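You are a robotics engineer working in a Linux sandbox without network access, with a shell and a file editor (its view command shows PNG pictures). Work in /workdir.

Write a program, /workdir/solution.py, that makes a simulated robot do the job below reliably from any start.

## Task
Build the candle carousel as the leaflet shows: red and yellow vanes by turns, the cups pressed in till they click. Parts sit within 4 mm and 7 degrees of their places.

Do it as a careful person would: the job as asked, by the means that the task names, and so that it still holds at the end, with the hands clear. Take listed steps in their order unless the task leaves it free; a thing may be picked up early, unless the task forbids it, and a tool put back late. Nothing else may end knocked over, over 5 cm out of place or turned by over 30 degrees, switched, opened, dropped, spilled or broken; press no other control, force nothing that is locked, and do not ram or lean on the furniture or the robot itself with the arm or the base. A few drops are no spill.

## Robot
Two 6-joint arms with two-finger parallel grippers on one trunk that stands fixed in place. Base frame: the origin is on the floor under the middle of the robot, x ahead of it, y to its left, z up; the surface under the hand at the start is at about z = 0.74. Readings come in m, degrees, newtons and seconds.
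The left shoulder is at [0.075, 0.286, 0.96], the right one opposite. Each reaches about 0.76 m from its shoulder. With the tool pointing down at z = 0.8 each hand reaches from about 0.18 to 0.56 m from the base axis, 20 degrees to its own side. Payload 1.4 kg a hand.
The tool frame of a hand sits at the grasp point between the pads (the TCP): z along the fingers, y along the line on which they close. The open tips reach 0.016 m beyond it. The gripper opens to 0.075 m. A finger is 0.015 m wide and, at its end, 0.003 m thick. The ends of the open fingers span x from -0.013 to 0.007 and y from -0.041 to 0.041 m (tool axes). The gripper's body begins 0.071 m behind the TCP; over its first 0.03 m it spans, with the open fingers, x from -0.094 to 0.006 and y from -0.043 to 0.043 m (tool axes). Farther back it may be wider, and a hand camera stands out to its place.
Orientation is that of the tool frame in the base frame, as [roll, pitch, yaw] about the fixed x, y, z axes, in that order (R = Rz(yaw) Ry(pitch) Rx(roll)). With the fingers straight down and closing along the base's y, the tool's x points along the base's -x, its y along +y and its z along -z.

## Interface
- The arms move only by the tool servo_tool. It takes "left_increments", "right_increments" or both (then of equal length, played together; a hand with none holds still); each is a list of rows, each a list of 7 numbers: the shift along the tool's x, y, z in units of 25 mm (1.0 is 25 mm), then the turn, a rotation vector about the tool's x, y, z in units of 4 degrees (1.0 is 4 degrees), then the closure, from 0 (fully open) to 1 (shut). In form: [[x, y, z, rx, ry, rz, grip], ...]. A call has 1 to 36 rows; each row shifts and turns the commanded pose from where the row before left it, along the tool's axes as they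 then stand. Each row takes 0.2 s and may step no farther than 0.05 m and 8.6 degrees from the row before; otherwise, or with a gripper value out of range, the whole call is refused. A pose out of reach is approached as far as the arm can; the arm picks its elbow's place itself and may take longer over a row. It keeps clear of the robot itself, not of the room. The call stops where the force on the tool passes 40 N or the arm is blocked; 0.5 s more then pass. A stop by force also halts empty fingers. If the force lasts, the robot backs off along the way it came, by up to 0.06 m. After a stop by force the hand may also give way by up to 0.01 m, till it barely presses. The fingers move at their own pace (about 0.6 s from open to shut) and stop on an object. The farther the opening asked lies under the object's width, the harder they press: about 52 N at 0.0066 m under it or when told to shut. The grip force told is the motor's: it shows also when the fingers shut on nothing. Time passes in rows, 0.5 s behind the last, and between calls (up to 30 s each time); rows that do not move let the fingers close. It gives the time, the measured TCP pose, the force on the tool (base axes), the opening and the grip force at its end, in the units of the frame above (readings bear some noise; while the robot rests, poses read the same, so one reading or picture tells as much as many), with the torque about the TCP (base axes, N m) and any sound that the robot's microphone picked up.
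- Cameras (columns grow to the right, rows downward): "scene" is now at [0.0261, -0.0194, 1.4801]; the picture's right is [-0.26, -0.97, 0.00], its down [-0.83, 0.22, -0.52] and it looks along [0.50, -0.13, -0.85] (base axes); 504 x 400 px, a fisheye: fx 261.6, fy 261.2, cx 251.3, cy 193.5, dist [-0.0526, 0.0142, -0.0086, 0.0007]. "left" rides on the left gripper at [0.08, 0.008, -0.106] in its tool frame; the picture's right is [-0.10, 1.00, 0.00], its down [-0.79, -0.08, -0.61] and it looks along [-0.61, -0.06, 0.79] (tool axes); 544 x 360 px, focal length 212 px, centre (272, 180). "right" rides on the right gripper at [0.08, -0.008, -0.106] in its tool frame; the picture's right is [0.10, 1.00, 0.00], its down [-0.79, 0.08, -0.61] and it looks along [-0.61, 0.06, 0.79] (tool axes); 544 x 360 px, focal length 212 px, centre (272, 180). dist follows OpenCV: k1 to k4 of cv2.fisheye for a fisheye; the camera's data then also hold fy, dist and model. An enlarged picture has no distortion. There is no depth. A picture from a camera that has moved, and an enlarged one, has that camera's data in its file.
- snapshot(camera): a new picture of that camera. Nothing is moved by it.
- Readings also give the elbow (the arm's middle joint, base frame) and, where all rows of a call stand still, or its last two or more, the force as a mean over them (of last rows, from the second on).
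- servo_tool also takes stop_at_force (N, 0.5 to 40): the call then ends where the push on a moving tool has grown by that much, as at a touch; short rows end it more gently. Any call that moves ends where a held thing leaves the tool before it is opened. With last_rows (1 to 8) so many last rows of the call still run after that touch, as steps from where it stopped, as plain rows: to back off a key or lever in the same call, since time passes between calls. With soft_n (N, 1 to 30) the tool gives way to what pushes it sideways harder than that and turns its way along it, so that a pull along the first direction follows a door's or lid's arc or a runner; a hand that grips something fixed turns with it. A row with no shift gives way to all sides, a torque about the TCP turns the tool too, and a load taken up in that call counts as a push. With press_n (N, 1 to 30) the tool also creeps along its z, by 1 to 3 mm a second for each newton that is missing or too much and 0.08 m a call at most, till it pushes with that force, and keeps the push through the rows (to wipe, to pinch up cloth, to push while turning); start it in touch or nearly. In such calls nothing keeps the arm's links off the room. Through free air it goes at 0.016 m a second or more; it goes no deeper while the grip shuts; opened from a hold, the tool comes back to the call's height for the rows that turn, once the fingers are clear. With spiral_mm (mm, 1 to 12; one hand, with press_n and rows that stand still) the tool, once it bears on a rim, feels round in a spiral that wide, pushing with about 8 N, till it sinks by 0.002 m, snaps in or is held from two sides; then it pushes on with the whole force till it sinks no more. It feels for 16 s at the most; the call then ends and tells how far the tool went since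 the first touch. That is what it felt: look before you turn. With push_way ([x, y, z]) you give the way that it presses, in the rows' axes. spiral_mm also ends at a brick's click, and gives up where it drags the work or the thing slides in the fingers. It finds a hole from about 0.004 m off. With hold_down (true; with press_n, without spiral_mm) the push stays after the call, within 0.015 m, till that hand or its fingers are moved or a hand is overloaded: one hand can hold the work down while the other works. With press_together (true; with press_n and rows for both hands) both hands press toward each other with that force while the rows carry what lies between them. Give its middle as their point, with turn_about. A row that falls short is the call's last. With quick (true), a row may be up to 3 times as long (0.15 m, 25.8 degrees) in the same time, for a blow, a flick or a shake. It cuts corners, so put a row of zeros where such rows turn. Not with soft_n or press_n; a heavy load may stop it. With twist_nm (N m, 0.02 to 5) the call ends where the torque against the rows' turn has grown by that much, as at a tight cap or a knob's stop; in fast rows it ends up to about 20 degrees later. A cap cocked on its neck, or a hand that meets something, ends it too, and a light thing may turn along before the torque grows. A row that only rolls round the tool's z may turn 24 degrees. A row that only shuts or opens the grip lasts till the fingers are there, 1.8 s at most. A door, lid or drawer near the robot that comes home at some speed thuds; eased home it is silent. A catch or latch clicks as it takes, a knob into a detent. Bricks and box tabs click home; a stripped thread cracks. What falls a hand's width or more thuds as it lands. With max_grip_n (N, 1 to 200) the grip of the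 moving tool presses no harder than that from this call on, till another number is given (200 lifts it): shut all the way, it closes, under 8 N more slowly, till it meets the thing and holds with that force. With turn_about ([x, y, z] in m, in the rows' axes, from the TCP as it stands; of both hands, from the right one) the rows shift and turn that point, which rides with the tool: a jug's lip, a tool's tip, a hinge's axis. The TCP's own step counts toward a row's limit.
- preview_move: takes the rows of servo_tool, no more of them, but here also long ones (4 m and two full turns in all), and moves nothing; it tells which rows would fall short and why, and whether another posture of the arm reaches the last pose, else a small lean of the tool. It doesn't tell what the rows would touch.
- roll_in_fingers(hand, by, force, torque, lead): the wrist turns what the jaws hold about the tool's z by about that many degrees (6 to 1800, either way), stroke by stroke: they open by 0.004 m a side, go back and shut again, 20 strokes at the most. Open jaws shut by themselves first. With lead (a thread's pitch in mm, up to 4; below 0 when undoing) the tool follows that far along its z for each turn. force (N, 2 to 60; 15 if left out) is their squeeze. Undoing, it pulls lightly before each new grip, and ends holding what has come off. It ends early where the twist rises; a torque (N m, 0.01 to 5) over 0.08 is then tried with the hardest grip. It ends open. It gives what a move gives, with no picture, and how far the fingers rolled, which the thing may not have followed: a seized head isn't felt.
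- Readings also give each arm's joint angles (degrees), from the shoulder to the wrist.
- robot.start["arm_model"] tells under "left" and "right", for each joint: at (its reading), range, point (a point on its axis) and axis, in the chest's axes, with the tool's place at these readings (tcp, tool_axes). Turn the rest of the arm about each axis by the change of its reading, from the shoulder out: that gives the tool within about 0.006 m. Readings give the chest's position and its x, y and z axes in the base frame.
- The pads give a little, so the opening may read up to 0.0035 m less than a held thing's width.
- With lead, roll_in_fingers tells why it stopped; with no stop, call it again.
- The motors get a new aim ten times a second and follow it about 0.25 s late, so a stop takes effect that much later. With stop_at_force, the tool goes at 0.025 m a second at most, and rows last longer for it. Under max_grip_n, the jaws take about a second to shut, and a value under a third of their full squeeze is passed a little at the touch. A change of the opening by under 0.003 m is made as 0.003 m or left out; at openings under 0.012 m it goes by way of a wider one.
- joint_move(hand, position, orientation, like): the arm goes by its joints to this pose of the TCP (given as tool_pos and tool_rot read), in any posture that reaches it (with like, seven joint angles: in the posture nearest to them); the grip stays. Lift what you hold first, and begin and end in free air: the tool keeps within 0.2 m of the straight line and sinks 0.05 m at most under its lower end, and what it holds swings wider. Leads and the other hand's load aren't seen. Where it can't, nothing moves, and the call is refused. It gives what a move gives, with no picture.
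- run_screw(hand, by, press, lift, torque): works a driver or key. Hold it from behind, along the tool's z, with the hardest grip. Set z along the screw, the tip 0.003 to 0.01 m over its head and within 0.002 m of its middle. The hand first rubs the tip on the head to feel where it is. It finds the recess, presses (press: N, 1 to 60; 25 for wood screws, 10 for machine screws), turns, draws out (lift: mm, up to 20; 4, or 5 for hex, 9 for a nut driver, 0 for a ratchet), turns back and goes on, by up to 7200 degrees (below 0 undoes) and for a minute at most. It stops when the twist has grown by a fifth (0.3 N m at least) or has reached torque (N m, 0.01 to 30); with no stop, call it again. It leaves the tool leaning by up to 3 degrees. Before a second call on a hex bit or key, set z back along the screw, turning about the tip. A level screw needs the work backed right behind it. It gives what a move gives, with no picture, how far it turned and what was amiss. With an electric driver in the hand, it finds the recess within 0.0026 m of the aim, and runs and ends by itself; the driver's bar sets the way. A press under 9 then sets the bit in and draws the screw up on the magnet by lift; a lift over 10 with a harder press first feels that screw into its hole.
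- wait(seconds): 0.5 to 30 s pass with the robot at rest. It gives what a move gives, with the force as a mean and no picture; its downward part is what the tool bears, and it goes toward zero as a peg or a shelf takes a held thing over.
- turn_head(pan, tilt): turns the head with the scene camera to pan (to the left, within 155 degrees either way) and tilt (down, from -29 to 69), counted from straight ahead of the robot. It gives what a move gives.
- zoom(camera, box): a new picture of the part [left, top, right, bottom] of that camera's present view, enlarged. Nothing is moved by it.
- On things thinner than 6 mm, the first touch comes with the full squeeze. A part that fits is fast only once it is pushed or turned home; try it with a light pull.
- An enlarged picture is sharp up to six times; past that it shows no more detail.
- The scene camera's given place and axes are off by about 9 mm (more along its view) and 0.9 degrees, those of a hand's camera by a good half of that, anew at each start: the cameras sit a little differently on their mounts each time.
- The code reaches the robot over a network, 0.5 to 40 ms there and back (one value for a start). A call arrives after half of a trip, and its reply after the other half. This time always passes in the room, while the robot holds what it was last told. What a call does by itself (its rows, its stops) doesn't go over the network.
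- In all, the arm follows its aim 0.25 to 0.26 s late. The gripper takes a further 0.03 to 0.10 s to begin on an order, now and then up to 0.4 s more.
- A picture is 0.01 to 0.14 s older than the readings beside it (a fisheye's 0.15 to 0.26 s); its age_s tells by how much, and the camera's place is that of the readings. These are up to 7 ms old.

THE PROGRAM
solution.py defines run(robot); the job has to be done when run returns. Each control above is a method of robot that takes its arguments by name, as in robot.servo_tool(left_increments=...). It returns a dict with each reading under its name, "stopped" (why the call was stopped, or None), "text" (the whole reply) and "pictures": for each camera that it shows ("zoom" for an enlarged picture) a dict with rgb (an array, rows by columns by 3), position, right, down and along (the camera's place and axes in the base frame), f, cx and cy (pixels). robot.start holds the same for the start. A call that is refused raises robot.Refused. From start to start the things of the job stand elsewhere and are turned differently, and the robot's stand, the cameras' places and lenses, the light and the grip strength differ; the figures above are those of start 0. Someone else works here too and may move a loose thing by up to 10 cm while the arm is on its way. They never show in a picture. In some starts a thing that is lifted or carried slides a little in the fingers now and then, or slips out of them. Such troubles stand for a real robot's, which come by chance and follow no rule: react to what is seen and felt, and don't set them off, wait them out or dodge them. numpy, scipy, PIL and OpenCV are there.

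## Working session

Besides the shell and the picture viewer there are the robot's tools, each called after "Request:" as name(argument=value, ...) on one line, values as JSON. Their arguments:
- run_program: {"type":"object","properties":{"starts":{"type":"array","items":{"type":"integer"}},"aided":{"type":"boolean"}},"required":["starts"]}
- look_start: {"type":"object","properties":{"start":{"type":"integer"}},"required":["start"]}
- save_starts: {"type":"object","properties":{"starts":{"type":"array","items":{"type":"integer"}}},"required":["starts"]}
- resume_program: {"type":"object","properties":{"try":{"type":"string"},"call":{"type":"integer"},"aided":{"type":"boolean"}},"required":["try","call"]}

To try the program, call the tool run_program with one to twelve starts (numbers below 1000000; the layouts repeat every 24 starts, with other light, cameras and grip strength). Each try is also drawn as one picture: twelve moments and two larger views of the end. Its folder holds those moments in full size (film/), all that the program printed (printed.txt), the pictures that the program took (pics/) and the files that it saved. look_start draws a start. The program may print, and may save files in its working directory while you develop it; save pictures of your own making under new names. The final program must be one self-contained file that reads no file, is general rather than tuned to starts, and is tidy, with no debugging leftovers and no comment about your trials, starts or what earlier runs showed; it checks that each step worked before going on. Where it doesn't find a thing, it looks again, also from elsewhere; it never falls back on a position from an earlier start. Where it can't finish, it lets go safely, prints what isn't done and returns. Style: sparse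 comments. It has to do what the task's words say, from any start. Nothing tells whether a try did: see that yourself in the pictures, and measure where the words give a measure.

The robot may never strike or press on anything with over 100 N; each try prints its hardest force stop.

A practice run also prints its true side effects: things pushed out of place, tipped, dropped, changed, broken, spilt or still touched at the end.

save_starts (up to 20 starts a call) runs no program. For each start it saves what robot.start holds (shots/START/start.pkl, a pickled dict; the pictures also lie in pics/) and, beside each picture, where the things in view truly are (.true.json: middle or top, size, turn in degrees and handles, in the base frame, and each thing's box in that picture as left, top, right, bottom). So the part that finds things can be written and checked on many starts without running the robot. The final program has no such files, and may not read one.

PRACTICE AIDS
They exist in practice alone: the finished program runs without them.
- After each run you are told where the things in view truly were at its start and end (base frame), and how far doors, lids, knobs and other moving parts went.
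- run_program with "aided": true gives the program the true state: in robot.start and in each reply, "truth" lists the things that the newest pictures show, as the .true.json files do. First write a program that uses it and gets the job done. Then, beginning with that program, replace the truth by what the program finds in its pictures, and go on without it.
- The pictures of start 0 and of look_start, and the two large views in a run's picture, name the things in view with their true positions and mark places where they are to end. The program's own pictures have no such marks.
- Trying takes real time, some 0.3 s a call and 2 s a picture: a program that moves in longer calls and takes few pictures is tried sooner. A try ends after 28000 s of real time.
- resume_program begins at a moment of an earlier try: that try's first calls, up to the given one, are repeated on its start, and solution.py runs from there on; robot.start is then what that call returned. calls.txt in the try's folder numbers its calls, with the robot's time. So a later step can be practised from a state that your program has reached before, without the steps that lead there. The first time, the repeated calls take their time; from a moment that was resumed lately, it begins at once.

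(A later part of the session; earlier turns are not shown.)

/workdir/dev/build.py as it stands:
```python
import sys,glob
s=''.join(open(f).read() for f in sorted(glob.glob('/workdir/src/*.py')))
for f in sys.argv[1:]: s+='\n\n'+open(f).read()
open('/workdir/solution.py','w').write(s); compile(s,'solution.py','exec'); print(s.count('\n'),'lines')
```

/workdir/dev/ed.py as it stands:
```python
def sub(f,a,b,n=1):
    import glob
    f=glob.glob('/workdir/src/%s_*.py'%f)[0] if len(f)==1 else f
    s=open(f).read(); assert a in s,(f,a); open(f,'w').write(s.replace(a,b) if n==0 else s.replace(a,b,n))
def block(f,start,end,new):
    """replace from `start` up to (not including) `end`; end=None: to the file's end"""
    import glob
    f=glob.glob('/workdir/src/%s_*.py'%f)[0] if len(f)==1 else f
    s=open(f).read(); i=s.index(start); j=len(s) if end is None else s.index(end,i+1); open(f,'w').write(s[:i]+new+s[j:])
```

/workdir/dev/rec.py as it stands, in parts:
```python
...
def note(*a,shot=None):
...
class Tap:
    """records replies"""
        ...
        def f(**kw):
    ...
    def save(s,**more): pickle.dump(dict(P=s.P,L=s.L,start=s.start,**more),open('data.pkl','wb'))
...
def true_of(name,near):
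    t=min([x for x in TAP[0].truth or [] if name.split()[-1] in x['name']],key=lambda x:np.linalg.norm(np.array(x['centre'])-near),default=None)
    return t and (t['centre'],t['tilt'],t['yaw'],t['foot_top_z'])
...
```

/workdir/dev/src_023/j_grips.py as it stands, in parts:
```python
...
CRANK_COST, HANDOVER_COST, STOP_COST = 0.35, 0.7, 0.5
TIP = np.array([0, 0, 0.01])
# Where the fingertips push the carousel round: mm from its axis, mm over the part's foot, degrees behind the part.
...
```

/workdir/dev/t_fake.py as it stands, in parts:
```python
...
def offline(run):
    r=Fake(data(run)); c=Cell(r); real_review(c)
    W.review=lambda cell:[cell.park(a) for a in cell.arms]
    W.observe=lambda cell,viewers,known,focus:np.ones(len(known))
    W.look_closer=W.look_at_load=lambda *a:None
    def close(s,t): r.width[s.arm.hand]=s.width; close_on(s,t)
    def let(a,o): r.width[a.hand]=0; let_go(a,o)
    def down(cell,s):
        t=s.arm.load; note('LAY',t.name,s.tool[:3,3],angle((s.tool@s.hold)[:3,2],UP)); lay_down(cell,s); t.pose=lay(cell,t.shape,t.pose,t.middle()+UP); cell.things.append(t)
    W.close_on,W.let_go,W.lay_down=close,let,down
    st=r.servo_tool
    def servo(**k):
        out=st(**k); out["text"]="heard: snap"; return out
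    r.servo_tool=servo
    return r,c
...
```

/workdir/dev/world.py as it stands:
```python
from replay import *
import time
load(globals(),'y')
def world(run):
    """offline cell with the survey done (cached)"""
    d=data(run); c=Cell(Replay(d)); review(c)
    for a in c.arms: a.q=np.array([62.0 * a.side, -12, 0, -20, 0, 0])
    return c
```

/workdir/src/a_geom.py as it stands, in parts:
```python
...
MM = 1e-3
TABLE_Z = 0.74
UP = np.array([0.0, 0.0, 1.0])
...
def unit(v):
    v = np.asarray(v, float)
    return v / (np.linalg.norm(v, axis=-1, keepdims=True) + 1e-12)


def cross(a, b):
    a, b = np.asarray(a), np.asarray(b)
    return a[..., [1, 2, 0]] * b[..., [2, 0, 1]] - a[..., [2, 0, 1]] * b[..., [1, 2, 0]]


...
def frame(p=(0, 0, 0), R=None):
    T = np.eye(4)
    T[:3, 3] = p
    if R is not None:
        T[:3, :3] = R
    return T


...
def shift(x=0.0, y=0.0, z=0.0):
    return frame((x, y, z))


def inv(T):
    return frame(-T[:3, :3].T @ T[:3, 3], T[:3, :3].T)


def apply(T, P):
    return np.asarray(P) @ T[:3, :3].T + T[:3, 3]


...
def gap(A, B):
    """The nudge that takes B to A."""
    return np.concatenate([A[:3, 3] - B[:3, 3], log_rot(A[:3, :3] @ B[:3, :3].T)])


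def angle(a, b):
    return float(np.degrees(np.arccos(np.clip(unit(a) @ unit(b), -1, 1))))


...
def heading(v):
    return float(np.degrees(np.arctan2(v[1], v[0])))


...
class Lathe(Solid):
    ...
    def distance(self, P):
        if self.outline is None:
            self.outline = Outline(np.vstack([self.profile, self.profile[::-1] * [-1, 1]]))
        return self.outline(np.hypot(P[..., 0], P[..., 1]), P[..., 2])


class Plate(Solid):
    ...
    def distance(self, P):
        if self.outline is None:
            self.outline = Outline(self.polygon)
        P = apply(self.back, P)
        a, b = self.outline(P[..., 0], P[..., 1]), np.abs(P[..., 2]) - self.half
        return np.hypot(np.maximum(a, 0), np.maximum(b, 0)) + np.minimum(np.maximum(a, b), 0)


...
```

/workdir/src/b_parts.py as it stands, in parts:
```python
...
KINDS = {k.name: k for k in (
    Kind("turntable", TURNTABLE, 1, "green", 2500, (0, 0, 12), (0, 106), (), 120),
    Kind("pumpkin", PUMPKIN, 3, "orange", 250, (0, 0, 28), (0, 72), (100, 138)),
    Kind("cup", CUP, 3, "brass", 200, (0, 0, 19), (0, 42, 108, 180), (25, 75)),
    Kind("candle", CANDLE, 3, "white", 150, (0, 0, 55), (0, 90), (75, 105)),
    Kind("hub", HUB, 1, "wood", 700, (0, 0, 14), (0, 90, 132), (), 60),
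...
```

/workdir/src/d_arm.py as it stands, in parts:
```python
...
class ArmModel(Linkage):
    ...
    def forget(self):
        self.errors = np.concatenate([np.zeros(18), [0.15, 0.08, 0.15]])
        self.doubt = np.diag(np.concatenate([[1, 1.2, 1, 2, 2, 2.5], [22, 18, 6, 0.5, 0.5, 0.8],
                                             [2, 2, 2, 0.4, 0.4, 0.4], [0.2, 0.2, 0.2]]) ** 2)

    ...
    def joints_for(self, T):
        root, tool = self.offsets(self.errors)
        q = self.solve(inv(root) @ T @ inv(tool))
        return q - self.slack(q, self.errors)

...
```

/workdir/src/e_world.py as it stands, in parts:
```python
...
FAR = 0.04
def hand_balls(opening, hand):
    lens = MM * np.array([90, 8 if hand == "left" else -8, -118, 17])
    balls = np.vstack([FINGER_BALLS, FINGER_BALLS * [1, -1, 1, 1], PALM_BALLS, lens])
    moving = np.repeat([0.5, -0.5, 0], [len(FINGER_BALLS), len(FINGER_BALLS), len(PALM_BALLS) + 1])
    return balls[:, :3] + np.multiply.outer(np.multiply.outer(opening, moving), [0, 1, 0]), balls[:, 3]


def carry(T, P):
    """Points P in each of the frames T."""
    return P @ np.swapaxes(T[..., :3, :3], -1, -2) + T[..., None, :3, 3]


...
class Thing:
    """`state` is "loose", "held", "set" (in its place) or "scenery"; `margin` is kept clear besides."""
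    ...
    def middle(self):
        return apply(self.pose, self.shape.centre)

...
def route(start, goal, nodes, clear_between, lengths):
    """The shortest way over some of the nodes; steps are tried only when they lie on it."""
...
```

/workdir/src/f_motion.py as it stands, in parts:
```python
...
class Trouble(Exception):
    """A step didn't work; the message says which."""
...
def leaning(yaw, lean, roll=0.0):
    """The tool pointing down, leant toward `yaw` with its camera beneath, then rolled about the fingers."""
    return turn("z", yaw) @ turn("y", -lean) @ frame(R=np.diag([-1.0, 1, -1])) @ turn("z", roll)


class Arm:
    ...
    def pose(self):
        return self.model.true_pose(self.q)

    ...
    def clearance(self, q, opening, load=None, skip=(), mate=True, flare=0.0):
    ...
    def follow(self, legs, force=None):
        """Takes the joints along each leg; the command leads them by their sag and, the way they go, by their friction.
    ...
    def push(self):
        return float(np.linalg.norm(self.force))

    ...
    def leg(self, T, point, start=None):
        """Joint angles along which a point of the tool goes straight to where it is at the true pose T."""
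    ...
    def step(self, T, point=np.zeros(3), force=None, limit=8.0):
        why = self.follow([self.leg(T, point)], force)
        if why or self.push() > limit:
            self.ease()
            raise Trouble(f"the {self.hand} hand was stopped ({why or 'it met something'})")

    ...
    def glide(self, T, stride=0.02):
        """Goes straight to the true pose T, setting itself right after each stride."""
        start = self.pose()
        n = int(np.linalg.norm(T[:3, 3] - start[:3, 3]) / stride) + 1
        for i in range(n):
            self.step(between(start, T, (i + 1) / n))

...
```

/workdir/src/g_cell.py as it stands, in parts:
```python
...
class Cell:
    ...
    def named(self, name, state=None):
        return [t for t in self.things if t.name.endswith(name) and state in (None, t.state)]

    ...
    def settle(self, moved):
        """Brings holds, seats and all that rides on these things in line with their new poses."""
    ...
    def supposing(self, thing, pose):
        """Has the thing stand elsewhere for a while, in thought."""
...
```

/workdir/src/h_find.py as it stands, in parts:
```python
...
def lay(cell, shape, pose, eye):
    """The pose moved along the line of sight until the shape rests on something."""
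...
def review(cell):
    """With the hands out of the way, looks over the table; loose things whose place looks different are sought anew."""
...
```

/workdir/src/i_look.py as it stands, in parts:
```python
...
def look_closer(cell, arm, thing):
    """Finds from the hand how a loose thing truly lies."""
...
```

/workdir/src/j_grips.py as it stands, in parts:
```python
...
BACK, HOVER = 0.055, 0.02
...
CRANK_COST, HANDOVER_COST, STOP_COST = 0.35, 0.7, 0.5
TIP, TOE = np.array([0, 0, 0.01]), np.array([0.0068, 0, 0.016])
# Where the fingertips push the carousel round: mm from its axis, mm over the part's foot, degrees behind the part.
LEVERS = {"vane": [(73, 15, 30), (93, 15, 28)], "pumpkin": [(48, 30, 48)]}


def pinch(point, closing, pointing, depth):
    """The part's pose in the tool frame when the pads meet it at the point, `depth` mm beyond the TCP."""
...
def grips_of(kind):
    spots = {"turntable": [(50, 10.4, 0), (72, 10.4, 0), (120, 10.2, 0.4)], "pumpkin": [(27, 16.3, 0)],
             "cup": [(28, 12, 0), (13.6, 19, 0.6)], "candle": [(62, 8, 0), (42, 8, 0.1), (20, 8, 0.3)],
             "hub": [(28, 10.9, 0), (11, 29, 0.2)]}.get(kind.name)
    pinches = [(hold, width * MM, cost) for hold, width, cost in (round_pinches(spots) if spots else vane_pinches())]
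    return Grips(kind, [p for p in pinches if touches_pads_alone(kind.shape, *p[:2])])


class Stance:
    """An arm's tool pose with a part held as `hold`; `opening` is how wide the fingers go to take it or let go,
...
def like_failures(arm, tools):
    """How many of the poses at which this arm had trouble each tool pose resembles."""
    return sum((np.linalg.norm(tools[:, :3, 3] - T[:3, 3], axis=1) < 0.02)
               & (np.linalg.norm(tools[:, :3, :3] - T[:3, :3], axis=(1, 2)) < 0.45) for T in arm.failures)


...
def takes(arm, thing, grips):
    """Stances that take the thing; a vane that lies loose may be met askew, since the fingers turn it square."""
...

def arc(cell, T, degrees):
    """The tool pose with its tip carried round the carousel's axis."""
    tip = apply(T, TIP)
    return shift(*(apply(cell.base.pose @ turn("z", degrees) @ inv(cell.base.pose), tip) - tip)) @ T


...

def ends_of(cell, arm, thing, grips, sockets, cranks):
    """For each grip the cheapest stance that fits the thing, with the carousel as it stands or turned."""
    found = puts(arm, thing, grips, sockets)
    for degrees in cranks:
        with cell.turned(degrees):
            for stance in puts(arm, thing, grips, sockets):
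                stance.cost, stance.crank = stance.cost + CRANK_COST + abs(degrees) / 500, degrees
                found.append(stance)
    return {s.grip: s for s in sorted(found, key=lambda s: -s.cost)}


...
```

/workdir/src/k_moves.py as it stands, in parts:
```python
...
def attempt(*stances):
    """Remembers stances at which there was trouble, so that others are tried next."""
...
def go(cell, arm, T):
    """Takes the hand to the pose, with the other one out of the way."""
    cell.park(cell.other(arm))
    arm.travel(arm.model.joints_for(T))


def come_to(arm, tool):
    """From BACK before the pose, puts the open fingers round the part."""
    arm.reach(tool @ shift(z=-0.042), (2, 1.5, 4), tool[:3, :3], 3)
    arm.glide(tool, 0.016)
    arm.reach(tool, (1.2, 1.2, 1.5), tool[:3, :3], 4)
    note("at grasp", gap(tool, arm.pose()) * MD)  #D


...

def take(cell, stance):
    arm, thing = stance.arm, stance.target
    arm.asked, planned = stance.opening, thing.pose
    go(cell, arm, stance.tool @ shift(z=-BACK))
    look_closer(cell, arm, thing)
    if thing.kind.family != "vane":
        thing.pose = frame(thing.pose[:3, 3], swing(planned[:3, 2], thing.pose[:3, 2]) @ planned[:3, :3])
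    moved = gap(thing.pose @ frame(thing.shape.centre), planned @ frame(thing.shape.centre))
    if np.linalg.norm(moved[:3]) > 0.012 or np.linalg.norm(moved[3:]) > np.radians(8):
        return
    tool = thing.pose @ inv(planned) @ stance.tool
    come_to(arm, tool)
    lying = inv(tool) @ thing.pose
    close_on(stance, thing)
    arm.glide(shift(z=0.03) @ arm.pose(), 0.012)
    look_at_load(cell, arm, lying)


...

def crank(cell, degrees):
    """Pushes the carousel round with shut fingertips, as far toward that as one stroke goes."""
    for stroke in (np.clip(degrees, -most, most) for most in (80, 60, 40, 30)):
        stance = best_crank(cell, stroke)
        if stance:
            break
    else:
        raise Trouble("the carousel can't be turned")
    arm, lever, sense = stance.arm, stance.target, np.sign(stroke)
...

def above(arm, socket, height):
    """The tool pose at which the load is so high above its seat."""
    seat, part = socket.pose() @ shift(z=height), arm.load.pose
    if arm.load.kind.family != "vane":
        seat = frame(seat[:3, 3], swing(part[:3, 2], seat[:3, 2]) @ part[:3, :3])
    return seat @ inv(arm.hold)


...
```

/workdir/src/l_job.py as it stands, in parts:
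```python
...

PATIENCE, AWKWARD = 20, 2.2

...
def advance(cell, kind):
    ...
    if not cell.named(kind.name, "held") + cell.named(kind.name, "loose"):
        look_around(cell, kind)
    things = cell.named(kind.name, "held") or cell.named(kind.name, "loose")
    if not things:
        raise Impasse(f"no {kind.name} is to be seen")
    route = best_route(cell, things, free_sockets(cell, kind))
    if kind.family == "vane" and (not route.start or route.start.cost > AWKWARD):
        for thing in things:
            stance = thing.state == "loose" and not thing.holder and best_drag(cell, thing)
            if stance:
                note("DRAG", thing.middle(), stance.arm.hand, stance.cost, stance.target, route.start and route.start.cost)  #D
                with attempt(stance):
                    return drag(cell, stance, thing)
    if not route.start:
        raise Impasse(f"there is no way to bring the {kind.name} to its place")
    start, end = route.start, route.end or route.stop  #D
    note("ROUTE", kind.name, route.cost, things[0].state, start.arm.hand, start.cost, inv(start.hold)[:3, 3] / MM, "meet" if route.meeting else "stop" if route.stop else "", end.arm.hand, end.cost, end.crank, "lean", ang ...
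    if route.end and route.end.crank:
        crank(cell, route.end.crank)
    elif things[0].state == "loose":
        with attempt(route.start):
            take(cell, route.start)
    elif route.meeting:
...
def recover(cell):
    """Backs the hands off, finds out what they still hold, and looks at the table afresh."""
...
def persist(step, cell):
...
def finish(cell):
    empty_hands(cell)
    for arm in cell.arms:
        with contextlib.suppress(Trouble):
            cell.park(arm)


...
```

```bash
cd /workdir/dev; cat > e_tmp.py <<'EOF'
from ed import *
sub('j','TIP, TOE = np.array([0, 0, 0.01]), np.array([0.0068, 0, 0.016])','TIP = np.array([0, 0, 0.01])')
sub('j','''"pumpkin": [(48, 30, 48)]}
''','''"pumpkin": [(48, 30, 48)]}
# Where they push a vane that lies on the table, and the point of it about which it then turns, in mm.
SLEWS = np.array([[(8, 0, 20), (80, 0, 27)], [(85, 0, 27), (3, 0, 8)]]) * MM
''')
block('j','def arc(cell','def ends_of','''class Stroke:
    """A turn of a thing about an upright axis, made by pushing with shut fingertips."""

    def __init__(self, thing, axis, degrees):
        self.thing, self.axis, self.degrees, self.sense = thing, axis, degrees, np.sign(degrees)

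    def turn(self, degrees):
        return frame(self.axis) @ turn("z", degrees) @ frame(-self.axis)

    def made(self, cell, degrees):
        return cell.supposing(self.thing, self.turn(degrees) @ self.thing.pose)

    def spot(self, toward, behind, radius, z):
        a = np.radians(heading(toward - self.axis) - self.sense * behind)
        return np.array([self.axis[0] + radius * np.cos(a), self.axis[1] + radius * np.sin(a), z])

    def arc(self, tools, degrees):
        """The tool poses with their tips carried round the axis."""
        tips, tools = (tools @ frame(TIP))[..., :3, 3], tools.copy()
        tools[..., :3, 3] += apply(self.turn(degrees), tips) - tips
        return tools

    def play(self, cell, arm, tool, lever, degrees):
        """By how many degrees the fingers trail the lever once both have gone so far; None if they'd pass it."""
        balls, radii = hand_balls(0.0, arm.hand)
        tools = np.array([self.arc(tool, degrees + self.sense * a) for a in range(45)])
        with self.made(cell, degrees):
            gaps = (lever.shape.distance(carry(inv(lever.pose) @ tools, balls)) - radii).min(1)
        return self.sense * np.argmax(gaps < 0) if gaps.min() < -MM else None


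def best_push(cell, stroke, spots, count):
    """The stance from which shut fingers best make the stroke, from one of the spots, each given with its lever; or None."""
    degrees, random, found = stroke.degrees, np.random.default_rng(0), []
    stations = [(0, BACK), (0, 0.4 * BACK), *((a, 0) for a in np.linspace(0, degrees, 6)), (degrees, 0.4 * BACK), (degrees, BACK)]
    for arm in [arm for arm in cell.arms if spots and not arm.load]:
        facing = heading(stroke.axis - arm.model.root[:3, 3])
        leans = np.array([leaning(facing + yaw, lean, 130 * roll ** 3) @ frame(-TIP)
                          for yaw, lean, roll in random.uniform([-45, 0, -1], [45, 60, 1], (count, 3))])
        firsts = np.vstack([frame(spot) @ leans for _, spot in spots])
        tools = np.array([stroke.arc(firsts, turned) @ shift(z=-back) for turned, back in stations])
        onward = unit(cross(UP, (tools[2:-2] @ frame(TIP))[..., :3, 3] - stroke.axis))
        q = arm.model.joints_for(tools)
        room = arm.model.room(q).min(0)
        costs = 5 / np.maximum(room, 1) + np.abs((onward * firsts[:, :3, 2]).sum(-1)).mean(0) + 0.5 * like_failures(arm, firsts)
        live = np.array([i for i in np.argsort(costs) if room[i] > 5][:2 * count], int)
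        clear = np.full(len(costs), FAR)
        for k, (turned, _) in enumerate(stations):
            if len(live):
                with stroke.made(cell, turned):
                    clear[live] = np.minimum(clear[live], arm.clearance(q[k, live], 0.0, mate=False, flare=0.04))
                live = live[clear[live] > 3 * MM]
        found += [(costs[i] + 0.006 / clear[i], arm, firsts[i], spots[i // count][0]) for i in live]
    for cost, arm, tool, lever in sorted(found, key=lambda f: f[0])[:20]:
        plays = [stroke.play(cell, arm, tool, lever, turned) for turned in (0, degrees / 2, degrees)]
        if None not in plays:
            return Stance(cost, arm, tool, None, 0.0, 0.0, target=(stroke, plays[-1]))
    return None


def best_crank(cell, degrees):
    """A stance that turns the carousel by that much, by a vane or a pumpkin; or None."""
    stroke = Stroke(cell.named("turntable", "set")[0], cell.base.pose[:3, 3], degrees)
    return best_push(cell, stroke, [(lever, stroke.spot(lever.pose[:3, 3], behind, radius * MM, lever.pose[2, 3] + height * MM))
                                    for lever in cell.named("vane", "set") or cell.named("pumpkin", "set")
                                    for radius, height, behind in LEVERS[lever.kind.family]], 60)


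def best_slew(cell, thing):
    """A stance that turns a vane on the table so that it is easier to take, or None."""
    def awkwardness(stroke, degrees):
        with stroke.made(cell, degrees):
            return min([s.cost for arm in cell.arms for s in takes(arm, thing, grips_of(thing.kind))] + [5])

    skin, found, now = apply(thing.pose, thing.shape.skin(0.008)), [], awkwardness(Stroke(thing, UP, 0), 0)
    for (end, pivot), degrees in itertools.product(apply(thing.pose, SLEWS), (-110, -80, -50, 50, 80, 110)):
        stroke = Stroke(thing, pivot, degrees)
        P = np.array([apply(stroke.turn(a), skin) for a in np.linspace(0, degrees, 12)])
        room = np.min([t.shape.distance(apply(inv(t.pose), P)).min(-1) for t in cell.things if t is not thing], 0)
        if room.min() > min(room[0] - 0.002, 0.01) and P[..., 0].min() > 0.3 and np.abs(P[..., 1]).max() < 0.59:
            spots = [(thing, stroke.spot(end, behind, np.hypot(*(end - pivot)[:2]), TABLE_Z + height))
                     for behind in (14, 22, 30, 38) for height in (0.013, 0.018)]
            stance = best_push(cell, stroke, spots, 200)
            after = [awkwardness(stroke, share * degrees) for share in (0.75, 1)] if stance else [now]
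            note("slew?", end, degrees, stance and stance.cost, now, after)  #D
            if np.mean(after) < now - 0.4:
                found.append((np.mean(after) + 0.3 * stance.cost, stance))
    return min(found, key=lambda f: f[0])[1] if found else None


''')
block('k','def crank(cell','def above(','''def push_round(arm, tool, stroke, play):
    come_to(arm, tool)
    way = np.linspace(0, stroke.degrees + play, int(abs(stroke.degrees + play) / 6) + 2)
    stops = [arm.pose()] + [stroke.arc(tool, a) for a in way[1:]]
    why = arm.follow([arm.leg(b, TIP, a) for a, b in zip(stops, stops[1:])])
    stroke.thing.pose = stroke.turn(stroke.degrees) @ stroke.thing.pose
    arm.cell.settle([stroke.thing])
    if why or arm.push() > 8:
        raise Trouble(f"the {stroke.thing.name} doesn't turn")
    arm.step(stroke.arc(tool, stroke.degrees))
    arm.glide(arm.pose() @ shift(z=-BACK))


def crank(cell, degrees):
    """Pushes the carousel round, as far toward that as one stroke goes."""
    for most in (80, 60, 40, 30):
        stance = best_crank(cell, np.clip(degrees, -most, most))
        if stance:
            break
    else:
        raise Trouble("the carousel can't be turned")
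    note("CRANK", degrees, stance.target[0].degrees, stance.target[1], stance.arm.hand, stance.cost, stance.tool[:3, 3], angle(stance.tool[:3, 2], -UP))  #D
    with attempt(stance):
        stance.arm.asked = 0.0
        go(cell, stance.arm, stance.tool @ shift(z=-BACK))
        push_round(stance.arm, stance.tool, *stance.target)
    review(cell)


def slew(cell, stance):
    """Pushes one end of a lying vane round."""
    arm, (stroke, play) = stance.arm, stance.target
    thing, planned = stroke.thing, stroke.thing.pose
    arm.asked = 0.03
    go(cell, arm, stance.tool @ shift(z=-BACK))
    look_closer(cell, arm, thing)
    if has_moved(thing, planned):
        return
    moved = shift(*(thing.middle() - apply(planned, thing.shape.centre))[:2])
    arm.asked = 0.0
    try:
        push_round(arm, moved @ stance.tool, Stroke(thing, apply(moved, stroke.axis), stroke.degrees), play)
    finally:
        cell.forget(thing)
    review(cell)


''')
sub('k','''    moved = gap(thing.pose @ frame(thing.shape.centre), planned @ frame(thing.shape.centre))
    if np.linalg.norm(moved[:3]) > 0.012 or np.linalg.norm(moved[3:]) > np.radians(8):
        return
''','''    if has_moved(thing, planned):
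        return
''')
sub('k','''def take(cell, stance):''','''def has_moved(thing, planned):
    moved = gap(thing.pose @ frame(thing.shape.centre), planned @ frame(thing.shape.centre))
    return np.linalg.norm(moved[:3]) > 0.012 or np.linalg.norm(moved[3:]) > np.radians(8)


def take(cell, stance):''')
block('l','''            stance = thing.state == "loose"''','''    if not route.start:
''','''            stance = thing.state == "loose" and not thing.holder and best_slew(cell, thing)
            if stance:
                note("SLEW", thing.middle(), heading(thing.pose[:, 0]), stance.arm.hand, stance.cost, stance.target[0].degrees, stance.target[1], route.start and route.start.cost)  #D
                with attempt(stance):
                    return slew(cell, stance)
''')
sub('l','PATIENCE, AWKWARD = 20, 2.2','PATIENCE, AWKWARD = 20, 2.1')
sub('/workdir/dev/t_fake.py','''    W.close_on,W.let_go,W.lay_down=close,let,down
''','''    def slew_(cell,s): t=s.target[0].thing; slew(cell,s); t in cell.things or cell.things.append(t)
    W.close_on,W.let_go,W.lay_down,W.slew=close,let,down,slew_
''')
EOF
python3 e_tmp.py; cat replay.py | head -40; cat > t_slew.py <<'EOF'
from world import *
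import world as W
c=world('013_start3'); base=[t for t in c.things if t.name in('leaflet',)]; k=KINDS['red vane']
V='v' in sys.argv
if not V: W.note=lambda *a,**k:None
for roll,pitch in [(41,10.5),(53,6)]:
  for x,y in ((.6,-.3),(.7,-.3),(.72,-.15),(.72,.42)):
    for yaw in ((70,100,120,140,160) if roll==41 else (140,170)):
        spot=np.array([x,y,.75]); c.things=[]; t=Thing(k.name,k.shape,lay(c,k.shape,frame(spot)@turn('z',yaw)@turn('y',pitch)@turn('x',roll)@frame(-k.shape.centre),spot+UP)); c.things=base+[t]
        now=min([s.cost for a in c.arms for s in takes(a,t,grips_of(k))]+[5])
        if now<2.1: print(roll,x,y,yaw,'fine %.1f'%now); continue
        t0=time.time(); s=best_slew(c,t)
        if s:
            st=s.target[0]
            with st.made(c,st.degrees): aft=min([s_.cost for a in c.arms for s_ in takes(a,t,grips_of(k))]+[5])
        print(roll,x,y,yaw,'now %.1f'%now,s and ('%s cost %.1f deg %d play %d pivot %d after %.1f lean %d z %d'%(s.arm.hand,s.cost,st.degrees,s.target[1],apply(inv(t.pose),st.axis)[0]*1000,aft,angle(s.tool[:3,2],-UP),1000*(apply(s.tool,TIP)[2]-.74))),'%.0fs'%(time.time()-t0),flush=True)
EOF
OMP_NUM_THREADS=1 timeout 570 python3 t_slew.py; tail -5 /tmp/dbg.txt
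```

```text
from tools import *
class Replay:
    """offline robot: zooms come from the recording with the nearest box, else are resampled from the tiles"""
    def __init__(s,d):
        s.start=d['start']; s.d=d; s.Z=[(np.array(l[1]['box']),p[1]) for l,p in zip([l for l in d['L'] if l[0]=='zoom'],[p for p in d['P'] if 'dist' not in p[1]]) if l[1]['camera']=='scene']
        s.state=[l[2] for l in d['L'] if l[0]=='turn_head'][0]; s.full=[p[1] for p in d['P'] if 'dist' in p[1]][0]; s.n=0
    def servo_tool(s,**k): return s.state
    def turn_head(s,**k): return s.state
    def snapshot(s,**k): return {'pictures':{'scene':s.full}}
    def zoom(s,camera,box):
        b=np.array(box); s.n+=1
        def cost(z):
            c=z[0]; m=(b[:2]+b[2:])/2; out=max(0,*(c[:2]-m+min(22,(b[2]-b[0])/2.5)),*(m-c[2:]+min(22,(b[2]-b[0])/2.5)))
            return out*10+abs((c[2]-c[0])-(b[2]-b[0]))*.5+.1*np.abs(c-b).max()
        return {'pictures':{'zoom':min(s.Z,key=cost)[1]}}
def truths(d): return list({(t['name'],tuple(t['centre'])):t for p in d['P'] for t in p[3] or []}.values())
  flat 0.81 [481.7 82.4 721.2]
  flat 0.76 [468.3 376.5 723.7]
  flat 0.74 [540.2 -205.0 723.1]
  scenery [0.81 0.75 0.73] [-6.6 -0.3 13.1 0.2 -0.5 -0.0]
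41 0.6 -0.3 70 fine 1.8
41 0.6 -0.3 100 now 2.6 right cost 1.0 deg -110 play -27 pivot 79 after 0.8 lean 26 z 18 9s
41 0.6 -0.3 120 now 2.9 right cost 1.0 deg 110 play 22 pivot 79 after 0.8 lean 31 z 18 11s
41 0.6 -0.3 140 fine 1.7
41 0.6 -0.3 160 fine 0.9
41 0.7 -0.3 70 now 2.2 right cost 1.2 deg -110 play -27 pivot 79 after 0.8 lean 39 z 18 8s
41 0.7 -0.3 100 now 2.6 right cost 1.4 deg 110 play 36 pivot 3 after 0.9 lean 49 z 18 8s
41 0.7 -0.3 120 now 2.8 right cost 1.3 deg 110 play 36 pivot 2 after 0.9 lean 49 z 18 7s
41 0.7 -0.3 140 now 2.9 right cost 1.1 deg 110 play 29 pivot 79 after 0.9 lean 47 z 18 6s
41 0.7 -0.3 160 now 3.0 right cost 1.1 deg 110 play 27 pivot 80 after 0.8 lean 47 z 18 6s
41 0.72 -0.15 70 now 2.3 right cost 1.2 deg -80 play -25 pivot 79 after 0.8 lean 51 z 18 5s
41 0.72 -0.15 100 now 2.3 right cost 1.7 deg 110 play 22 pivot 3 after 0.9 lean 56 z 13 4s
41 0.72 -0.15 120 now 2.9 right cost 1.6 deg 110 play 24 pivot 2 after 0.9 lean 56 z 13 4s
41 0.72 -0.15 140 now 2.9 right cost 1.5 deg 110 play 26 pivot 3 after 0.9 lean 56 z 13 5s
41 0.72 -0.15 160 now 3.0 right cost 1.4 deg 80 play 20 pivot 2 after 0.9 lean 47 z 13 5s
41 0.72 0.42 70 now 2.2 None 1s
41 0.72 0.42 100 now 5.0 None 1s
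41 0.72 0.42 120 now 5.0 None 1s
41 0.72 0.42 140 now 5.0 None 2s
41 0.72 0.42 160 now 5.0 None 4s
53 0.6 -0.3 140 fine 1.6
53 0.6 -0.3 170 fine 1.4
53 0.7 -0.3 140 now 2.8 right cost 1.1 deg 110 play 30 pivot 3 after 1.2 lean 47 z 18 9s
53 0.7 -0.3 170 now 2.8 right cost 1.0 deg 110 play 29 pivot 3 after 1.1 lean 47 z 18 8s
53 0.72 -0.15 140 now 2.4 right cost 1.2 deg 110 play 23 pivot 3 after 1.4 lean 47 z 18 7s
53 0.72 -0.15 170 now 5.0 right cost 1.1 deg 110 play 29 pivot 3 after 1.2 lean 47 z 18 6s
53 0.72 0.42 140 now 5.0 None 2s
53 0.72 0.42 170 now 5.0 None 3s
  ROUTE yellow vane 1.33 loose right 0.64 [72.1 -2.5 28.7]  right 0.69 0 lean 60.06 60.01
  ROUTE yellow vane 2.93 loose left 1.23 [6.9 -0.0 32.4]  left 1.69 -60 lean 38.94 40.00
  CRANK -60 -60 right 0.78 red vane [0.49 -0.06 0.97] 38.76
  ROUTE yellow vane 2.46 loose left 1.23 [6.9 -0.0 32.4]  left 1.22 0 lean 38.94 40.00
  ROUTE yellow vane 4.30 loose right 2.20 [12.8 12.3 22.5] meet left 0.75 0 lean 47.50 90.00
```

```bash
cd /workdir/dev; cat > x_slew.py <<'EOF'
def run(robot):
    robot=Tap(robot)
    try:
        c=Cell(robot); persist(get_ready,c)
        def hard(t): return min([s.cost for a in c.arms for s in takes(a,t,grips_of(t.kind))]+[5])
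        for _ in range(3):
            ts=[(hard(t),t) for t in c.named('vane','loose') if not t.holder]
            note('VANES',*[(round(h,1),t.middle(),round(heading(t.pose[:,0]))) for h,t in ts])
            s=None
            for h,t in sorted(ts,key=lambda x:-x[0]):
                s=h>1.5 and best_slew(c,t)
                if s: break
            if not s: break
            st=s.target[0]
            note('SLEW',t.name,t.middle(),heading(t.pose[:,0]),s.arm.hand,s.cost,st.degrees,s.target[1],apply(inv(t.pose),st.axis),angle(s.tool[:3,2],-UP),apply(s.tool,TIP),true_of(t.name,t.middle()))
            with st.made(c,st.degrees): goal=t.middle(),heading(t.pose[:,0])
            try:
                with attempt(s): slew(c,s)
            except Trouble as e: note('TROUBLE',e); recover(c)
            note('AFTER',goal,true_of(t.name,goal[0]))
        finish(c)
    finally: robot.save()
EOF
cd ..; python3 dev/build.py dev/rec.py dev/x_slew.py
```

```text
2891 lines
```

Request:
run_program(starts=[8,11,7,2], aided=true)

```text
start 8: the program ran to its end; ended at 151 s after 89 calls; force stops 0; side effects: none; picture: runs/025_start8/film.png
truly, at the start (base frame, m): carousel base middle [0.487, -0.004, 0.789], turned -88.0 degrees; carousel turntable middle [0.38, -0.453, 0.836], turned -12.0 degrees; peg pumpkin middle [0.505, -0.225, 0.775], turned -90.0 degrees; slim candle middle [0.514, 0.337, 0.787], turned -84.0 degrees; peg pumpkin middle [0.404, -0.2, 0.765], turned -163.0 degrees; slim candle middle [0.522, 0.263, 0.787], turned -84.0 degrees; peg pumpkin middle [0.539, -0.452, 0.765], turned 108.0 degrees; slim candle middle [0.529, 0.188, 0.787], turned -84.0 degrees; fan hub middle [0.308, -0.237, 0.764], turned -118.0 degrees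; red leaf vane middle [0.529, 0.479, 0.747], turned 27.0 degrees; yellow leaf vane middle [0.635, 0.199, 0.767], turned 6.0 degrees; red leaf vane middle [0.627, 0.274, 0.767], turned 6.0 degrees; yellow leaf vane middle [0.701, -0.135, 0.747], turned 104.0 degrees; red leaf vane middle [0.724, -0.247, 0.747], turned 33.0 degrees; yellow leaf vane middle [0.756, -0.388, 0.748], turned -137.0 degrees; candle cup middle [0.471, 0.383, 0.756], turned 62.0 degrees
truly, at the end (base frame, m): carousel base middle [0.487, -0.004, 0.789], turned -88.0 degrees; carousel turntable middle [0.38, -0.453, 0.836], turned -12.0 degrees; peg pumpkin middle [0.505, -0.225, 0.775], turned -90.0 degrees; slim candle middle [0.514, 0.337, 0.787], turned -84.0 degrees; peg pumpkin middle [0.404, -0.2, 0.765], turned -163.0 degrees; slim candle middle [0.522, 0.263, 0.787], turned -84.0 degrees; peg pumpkin middle [0.539, -0.452, 0.765], turned 108.0 degrees; slim candle middle [0.529, 0.188, 0.787], turned -84.0 degrees; fan hub middle [0.308, -0.237, 0.764], turned -118.0 degrees; red leaf vane middle [0.529, 0.479, 0.747], turned 27.0 degrees; yellow leaf vane middle [0.635, 0.199, 0.767], turned 6.0 degrees; red leaf vane middle [0.627, 0.274, 0.767], turned 6.0 degrees; yellow leaf vane middle [0.701, -0.135, 0.747], turned 104.0 degrees; red leaf vane middle [0.731, -0.226, 0.747], turned -14.0 degrees; yellow leaf vane middle [0.756, -0.388, 0.748], turned -137.0 degrees; candle cup middle [0.471, 0.383, 0.756], turned 62.0 degrees

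start 11: the program ran to its end; ended at 247 s after 131 calls; force stops 0; side effects: none; picture: runs/025_start11/film.png
truly, at the start (base frame, m): carousel base middle [0.514, 0.038, 0.789], turned -64.0 degrees; carousel turntable middle [0.353, -0.458, 0.836], turned 83.0 degrees; peg pumpkin middle [0.311, -0.256, 0.765], turned -135.0 degrees; slim candle middle [0.421, 0.417, 0.787], turned -88.0 degrees; peg pumpkin middle [0.496, -0.413, 0.765], turned 177.0 degrees; slim candle middle [0.424, 0.342, 0.787], turned -88.0 degrees; peg pumpkin middle [0.376, -0.271, 0.765], turned 46.0 degrees; slim candle middle [0.426, 0.267, 0.787], turned -88.0 degrees; fan hub middle [0.377, -0.18, 0.764], turned -67.0 degrees; red leaf vane middle [0.528, 0.42, 0.767], turned 2.0 degrees; yellow leaf vane middle [0.532, 0.27, 0.767], turned 2.0 degrees; red leaf vane middle [0.53, 0.345, 0.767], turned 2.0 degrees; yellow leaf vane middle [0.569, -0.175, 0.766], turned 0.0 degrees; red leaf vane middle [0.569, -0.25, 0.766], turned 0.0 degrees; yellow leaf vane middle [0.69, -0.34, 0.747], turned 121.0 degrees; candle cup middle [0.324, 0.446, 0.756], turned -128.0 degrees
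truly, at the end (base frame, m): carousel base middle [0.514, 0.038, 0.789], turned -64.0 degrees; carousel turntable middle [0.353, -0.458, 0.836], turned 83.0 degrees; peg pumpkin middle [0.311, -0.256, 0.765], turned -135.0 degrees; slim candle middle [0.421, 0.417, 0.787], turned -88.0 degrees; peg pumpkin middle [0.496, -0.413, 0.765], turned 177.0 degrees; slim candle middle [0.424, 0.342, 0.787], turned -88.0 degrees; peg pumpkin middle [0.376, -0.271, 0.765], turned 46.0 degrees; slim candle middle [0.426, 0.267, 0.787], turned -88.0 degrees; fan hub middle [0.377, -0.18, 0.764], turned -67.0 degrees; red leaf vane middle [0.528, 0.42, 0.767], turned 2.0 degrees; yellow leaf vane middle [0.532, 0.27, 0.767], turned 2.0 degrees; red leaf vane middle [0.53, 0.345, 0.767], turned 2.0 degrees; yellow leaf vane middle [0.569, -0.175, 0.766], turned 0.0 degrees; red leaf vane middle [0.569, -0.25, 0.766], turned 0.0 degrees; yellow leaf vane middle [0.682, -0.347, 0.748], turned 127.0 degrees; candle cup middle [0.324, 0.446, 0.756], turned -128.0 degrees

start 7: the program ran to its end; ended at 142 s after 86 calls; force stops 0; side effects: none; picture: runs/025_start7/film.png
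truly, at the start (base frame, m): carousel base middle [0.514, 0.033, 0.789], turned -88.0 degrees; carousel turntable middle [0.388, -0.433, 0.836], turned 157.0 degrees; peg pumpkin middle [0.548, -0.431, 0.765], turned -2.0 degrees; slim candle middle [0.526, 0.403, 0.787], turned -116.0 degrees; peg pumpkin middle [0.687, -0.141, 0.765], turned 109.0 degrees; slim candle middle [0.494, 0.335, 0.787], turned -116.0 degrees; peg pumpkin middle [0.366, -0.246, 0.755], turned 176.0 degrees; slim candle middle [0.461, 0.268, 0.787], turned -116.0 degrees; fan hub middle [0.297, -0.195, 0.764], turned -149.0 degrees; red leaf vane middle [0.622, 0.356, 0.767], turned -26.0 degrees; yellow leaf vane middle [0.556, 0.221, 0.767], turned -26.0 degrees; red leaf vane middle [0.589, 0.288, 0.767], turned -26.0 degrees; yellow leaf vane middle [0.558, -0.136, 0.766], turned 1.0 degrees; red leaf vane middle [0.559, -0.211, 0.766], turned 1.0 degrees; yellow leaf vane middle [0.711, -0.259, 0.747], turned 69.0 degrees; candle cup middle [0.363, 0.521, 0.757], turned -174.0 degrees
truly, at the end (base frame, m): carousel base middle [0.514, 0.033, 0.789], turned -88.0 degrees; carousel turntable middle [0.388, -0.433, 0.836], turned 157.0 degrees; peg pumpkin middle [0.548, -0.431, 0.765], turned -2.0 degrees; slim candle middle [0.526, 0.403, 0.787], turned -116.0 degrees; peg pumpkin middle [0.687, -0.141, 0.765], turned 109.0 degrees; slim candle middle [0.494, 0.335, 0.787], turned -116.0 degrees; peg pumpkin middle [0.366, -0.246, 0.755], turned 176.0 degrees; slim candle middle [0.461, 0.268, 0.787], turned -116.0 degrees; fan hub middle [0.297, -0.195, 0.764], turned -149.0 degrees; red leaf vane middle [0.622, 0.356, 0.767], turned -26.0 degrees; yellow leaf vane middle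 [0.556, 0.221, 0.767], turned -26.0 degrees; red leaf vane middle [0.589, 0.288, 0.767], turned -26.0 degrees; yellow leaf vane middle [0.558, -0.136, 0.766], turned 1.0 degrees; red leaf vane middle [0.559, -0.211, 0.766], turned 1.0 degrees; yellow leaf vane middle [0.707, -0.226, 0.748], turned -6.0 degrees; candle cup middle [0.363, 0.521, 0.757], turned -174.0 degrees

start 2: the program ran to its end; ended at 183 s after 118 calls; force stops 0; side effects: none; picture: runs/025_start2/film.png
truly, at the start (base frame, m): carousel base middle [0.454, 0.032, 0.789], turned -102.0 degrees; carousel turntable middle [0.303, -0.405, 0.836], turned 156.0 degrees; peg pumpkin middle [0.265, -0.103, 0.765], turned 81.0 degrees; slim candle middle [0.465, 0.422, 0.787], turned -101.0 degrees; peg pumpkin middle [0.428, -0.4, 0.765], turned -65.0 degrees; slim candle middle [0.451, 0.348, 0.787], turned -101.0 degrees; peg pumpkin middle [0.287, -0.172, 0.765], turned 149.0 degrees; slim candle middle [0.437, 0.275, 0.787], turned -101.0 degrees; fan hub middle [0.379, -0.198, 0.764], turned -104.0 degrees; red leaf vane middle [0.553, 0.494, 0.755], turned -113.0 degrees; yellow leaf vane middle [0.541, 0.255, 0.767], turned -10.0 degrees; red leaf vane middle [0.555, 0.328, 0.767], turned -10.0 degrees; yellow leaf vane middle [0.718, -0.095, 0.747], turned 27.0 degrees; red leaf vane middle [0.569, -0.25, 0.766], turned 0.0 degrees; yellow leaf vane middle [0.724, -0.316, 0.747], turned -48.0 degrees; candle cup middle [0.305, 0.403, 0.757], turned 1.0 degrees
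truly, at the end (base frame, m): carousel base middle [0.411, 0.058, 0.789], turned -102.0 degrees; carousel turntable middle [0.303, -0.405, 0.836], turned 156.0 degrees; peg pumpkin middle [0.265, -0.103, 0.765], turned 81.0 degrees; slim candle middle [0.465, 0.422, 0.787], turned -101.0 degrees; peg pumpkin middle [0.428, -0.4, 0.765], turned -65.0 degrees; slim candle middle [0.451, 0.348, 0.787], turned -101.0 degrees; peg pumpkin middle [0.287, -0.172, 0.765], turned 149.0 degrees; slim candle middle [0.437, 0.275, 0.787], turned -101.0 degrees; fan hub middle [0.379, -0.198, 0.764], turned -104.0 degrees; red leaf vane middle [0.55, 0.456, 0.749], turned 169.0 degrees; yellow leaf vane middle [0.541, 0.255, 0.767], turned -10.0 degrees; red leaf vane middle [0.555, 0.328, 0.767], turned -10.0 degrees; yellow leaf vane middle [0.718, -0.095, 0.747], turned 27.0 degrees; red leaf vane middle [0.569, -0.25, 0.766], turned 0.0 degrees; yellow leaf vane middle [0.724, -0.316, 0.747], turned -48.0 degrees; candle cup middle [0.305, 0.403, 0.757], turned 1.0 degrees
```

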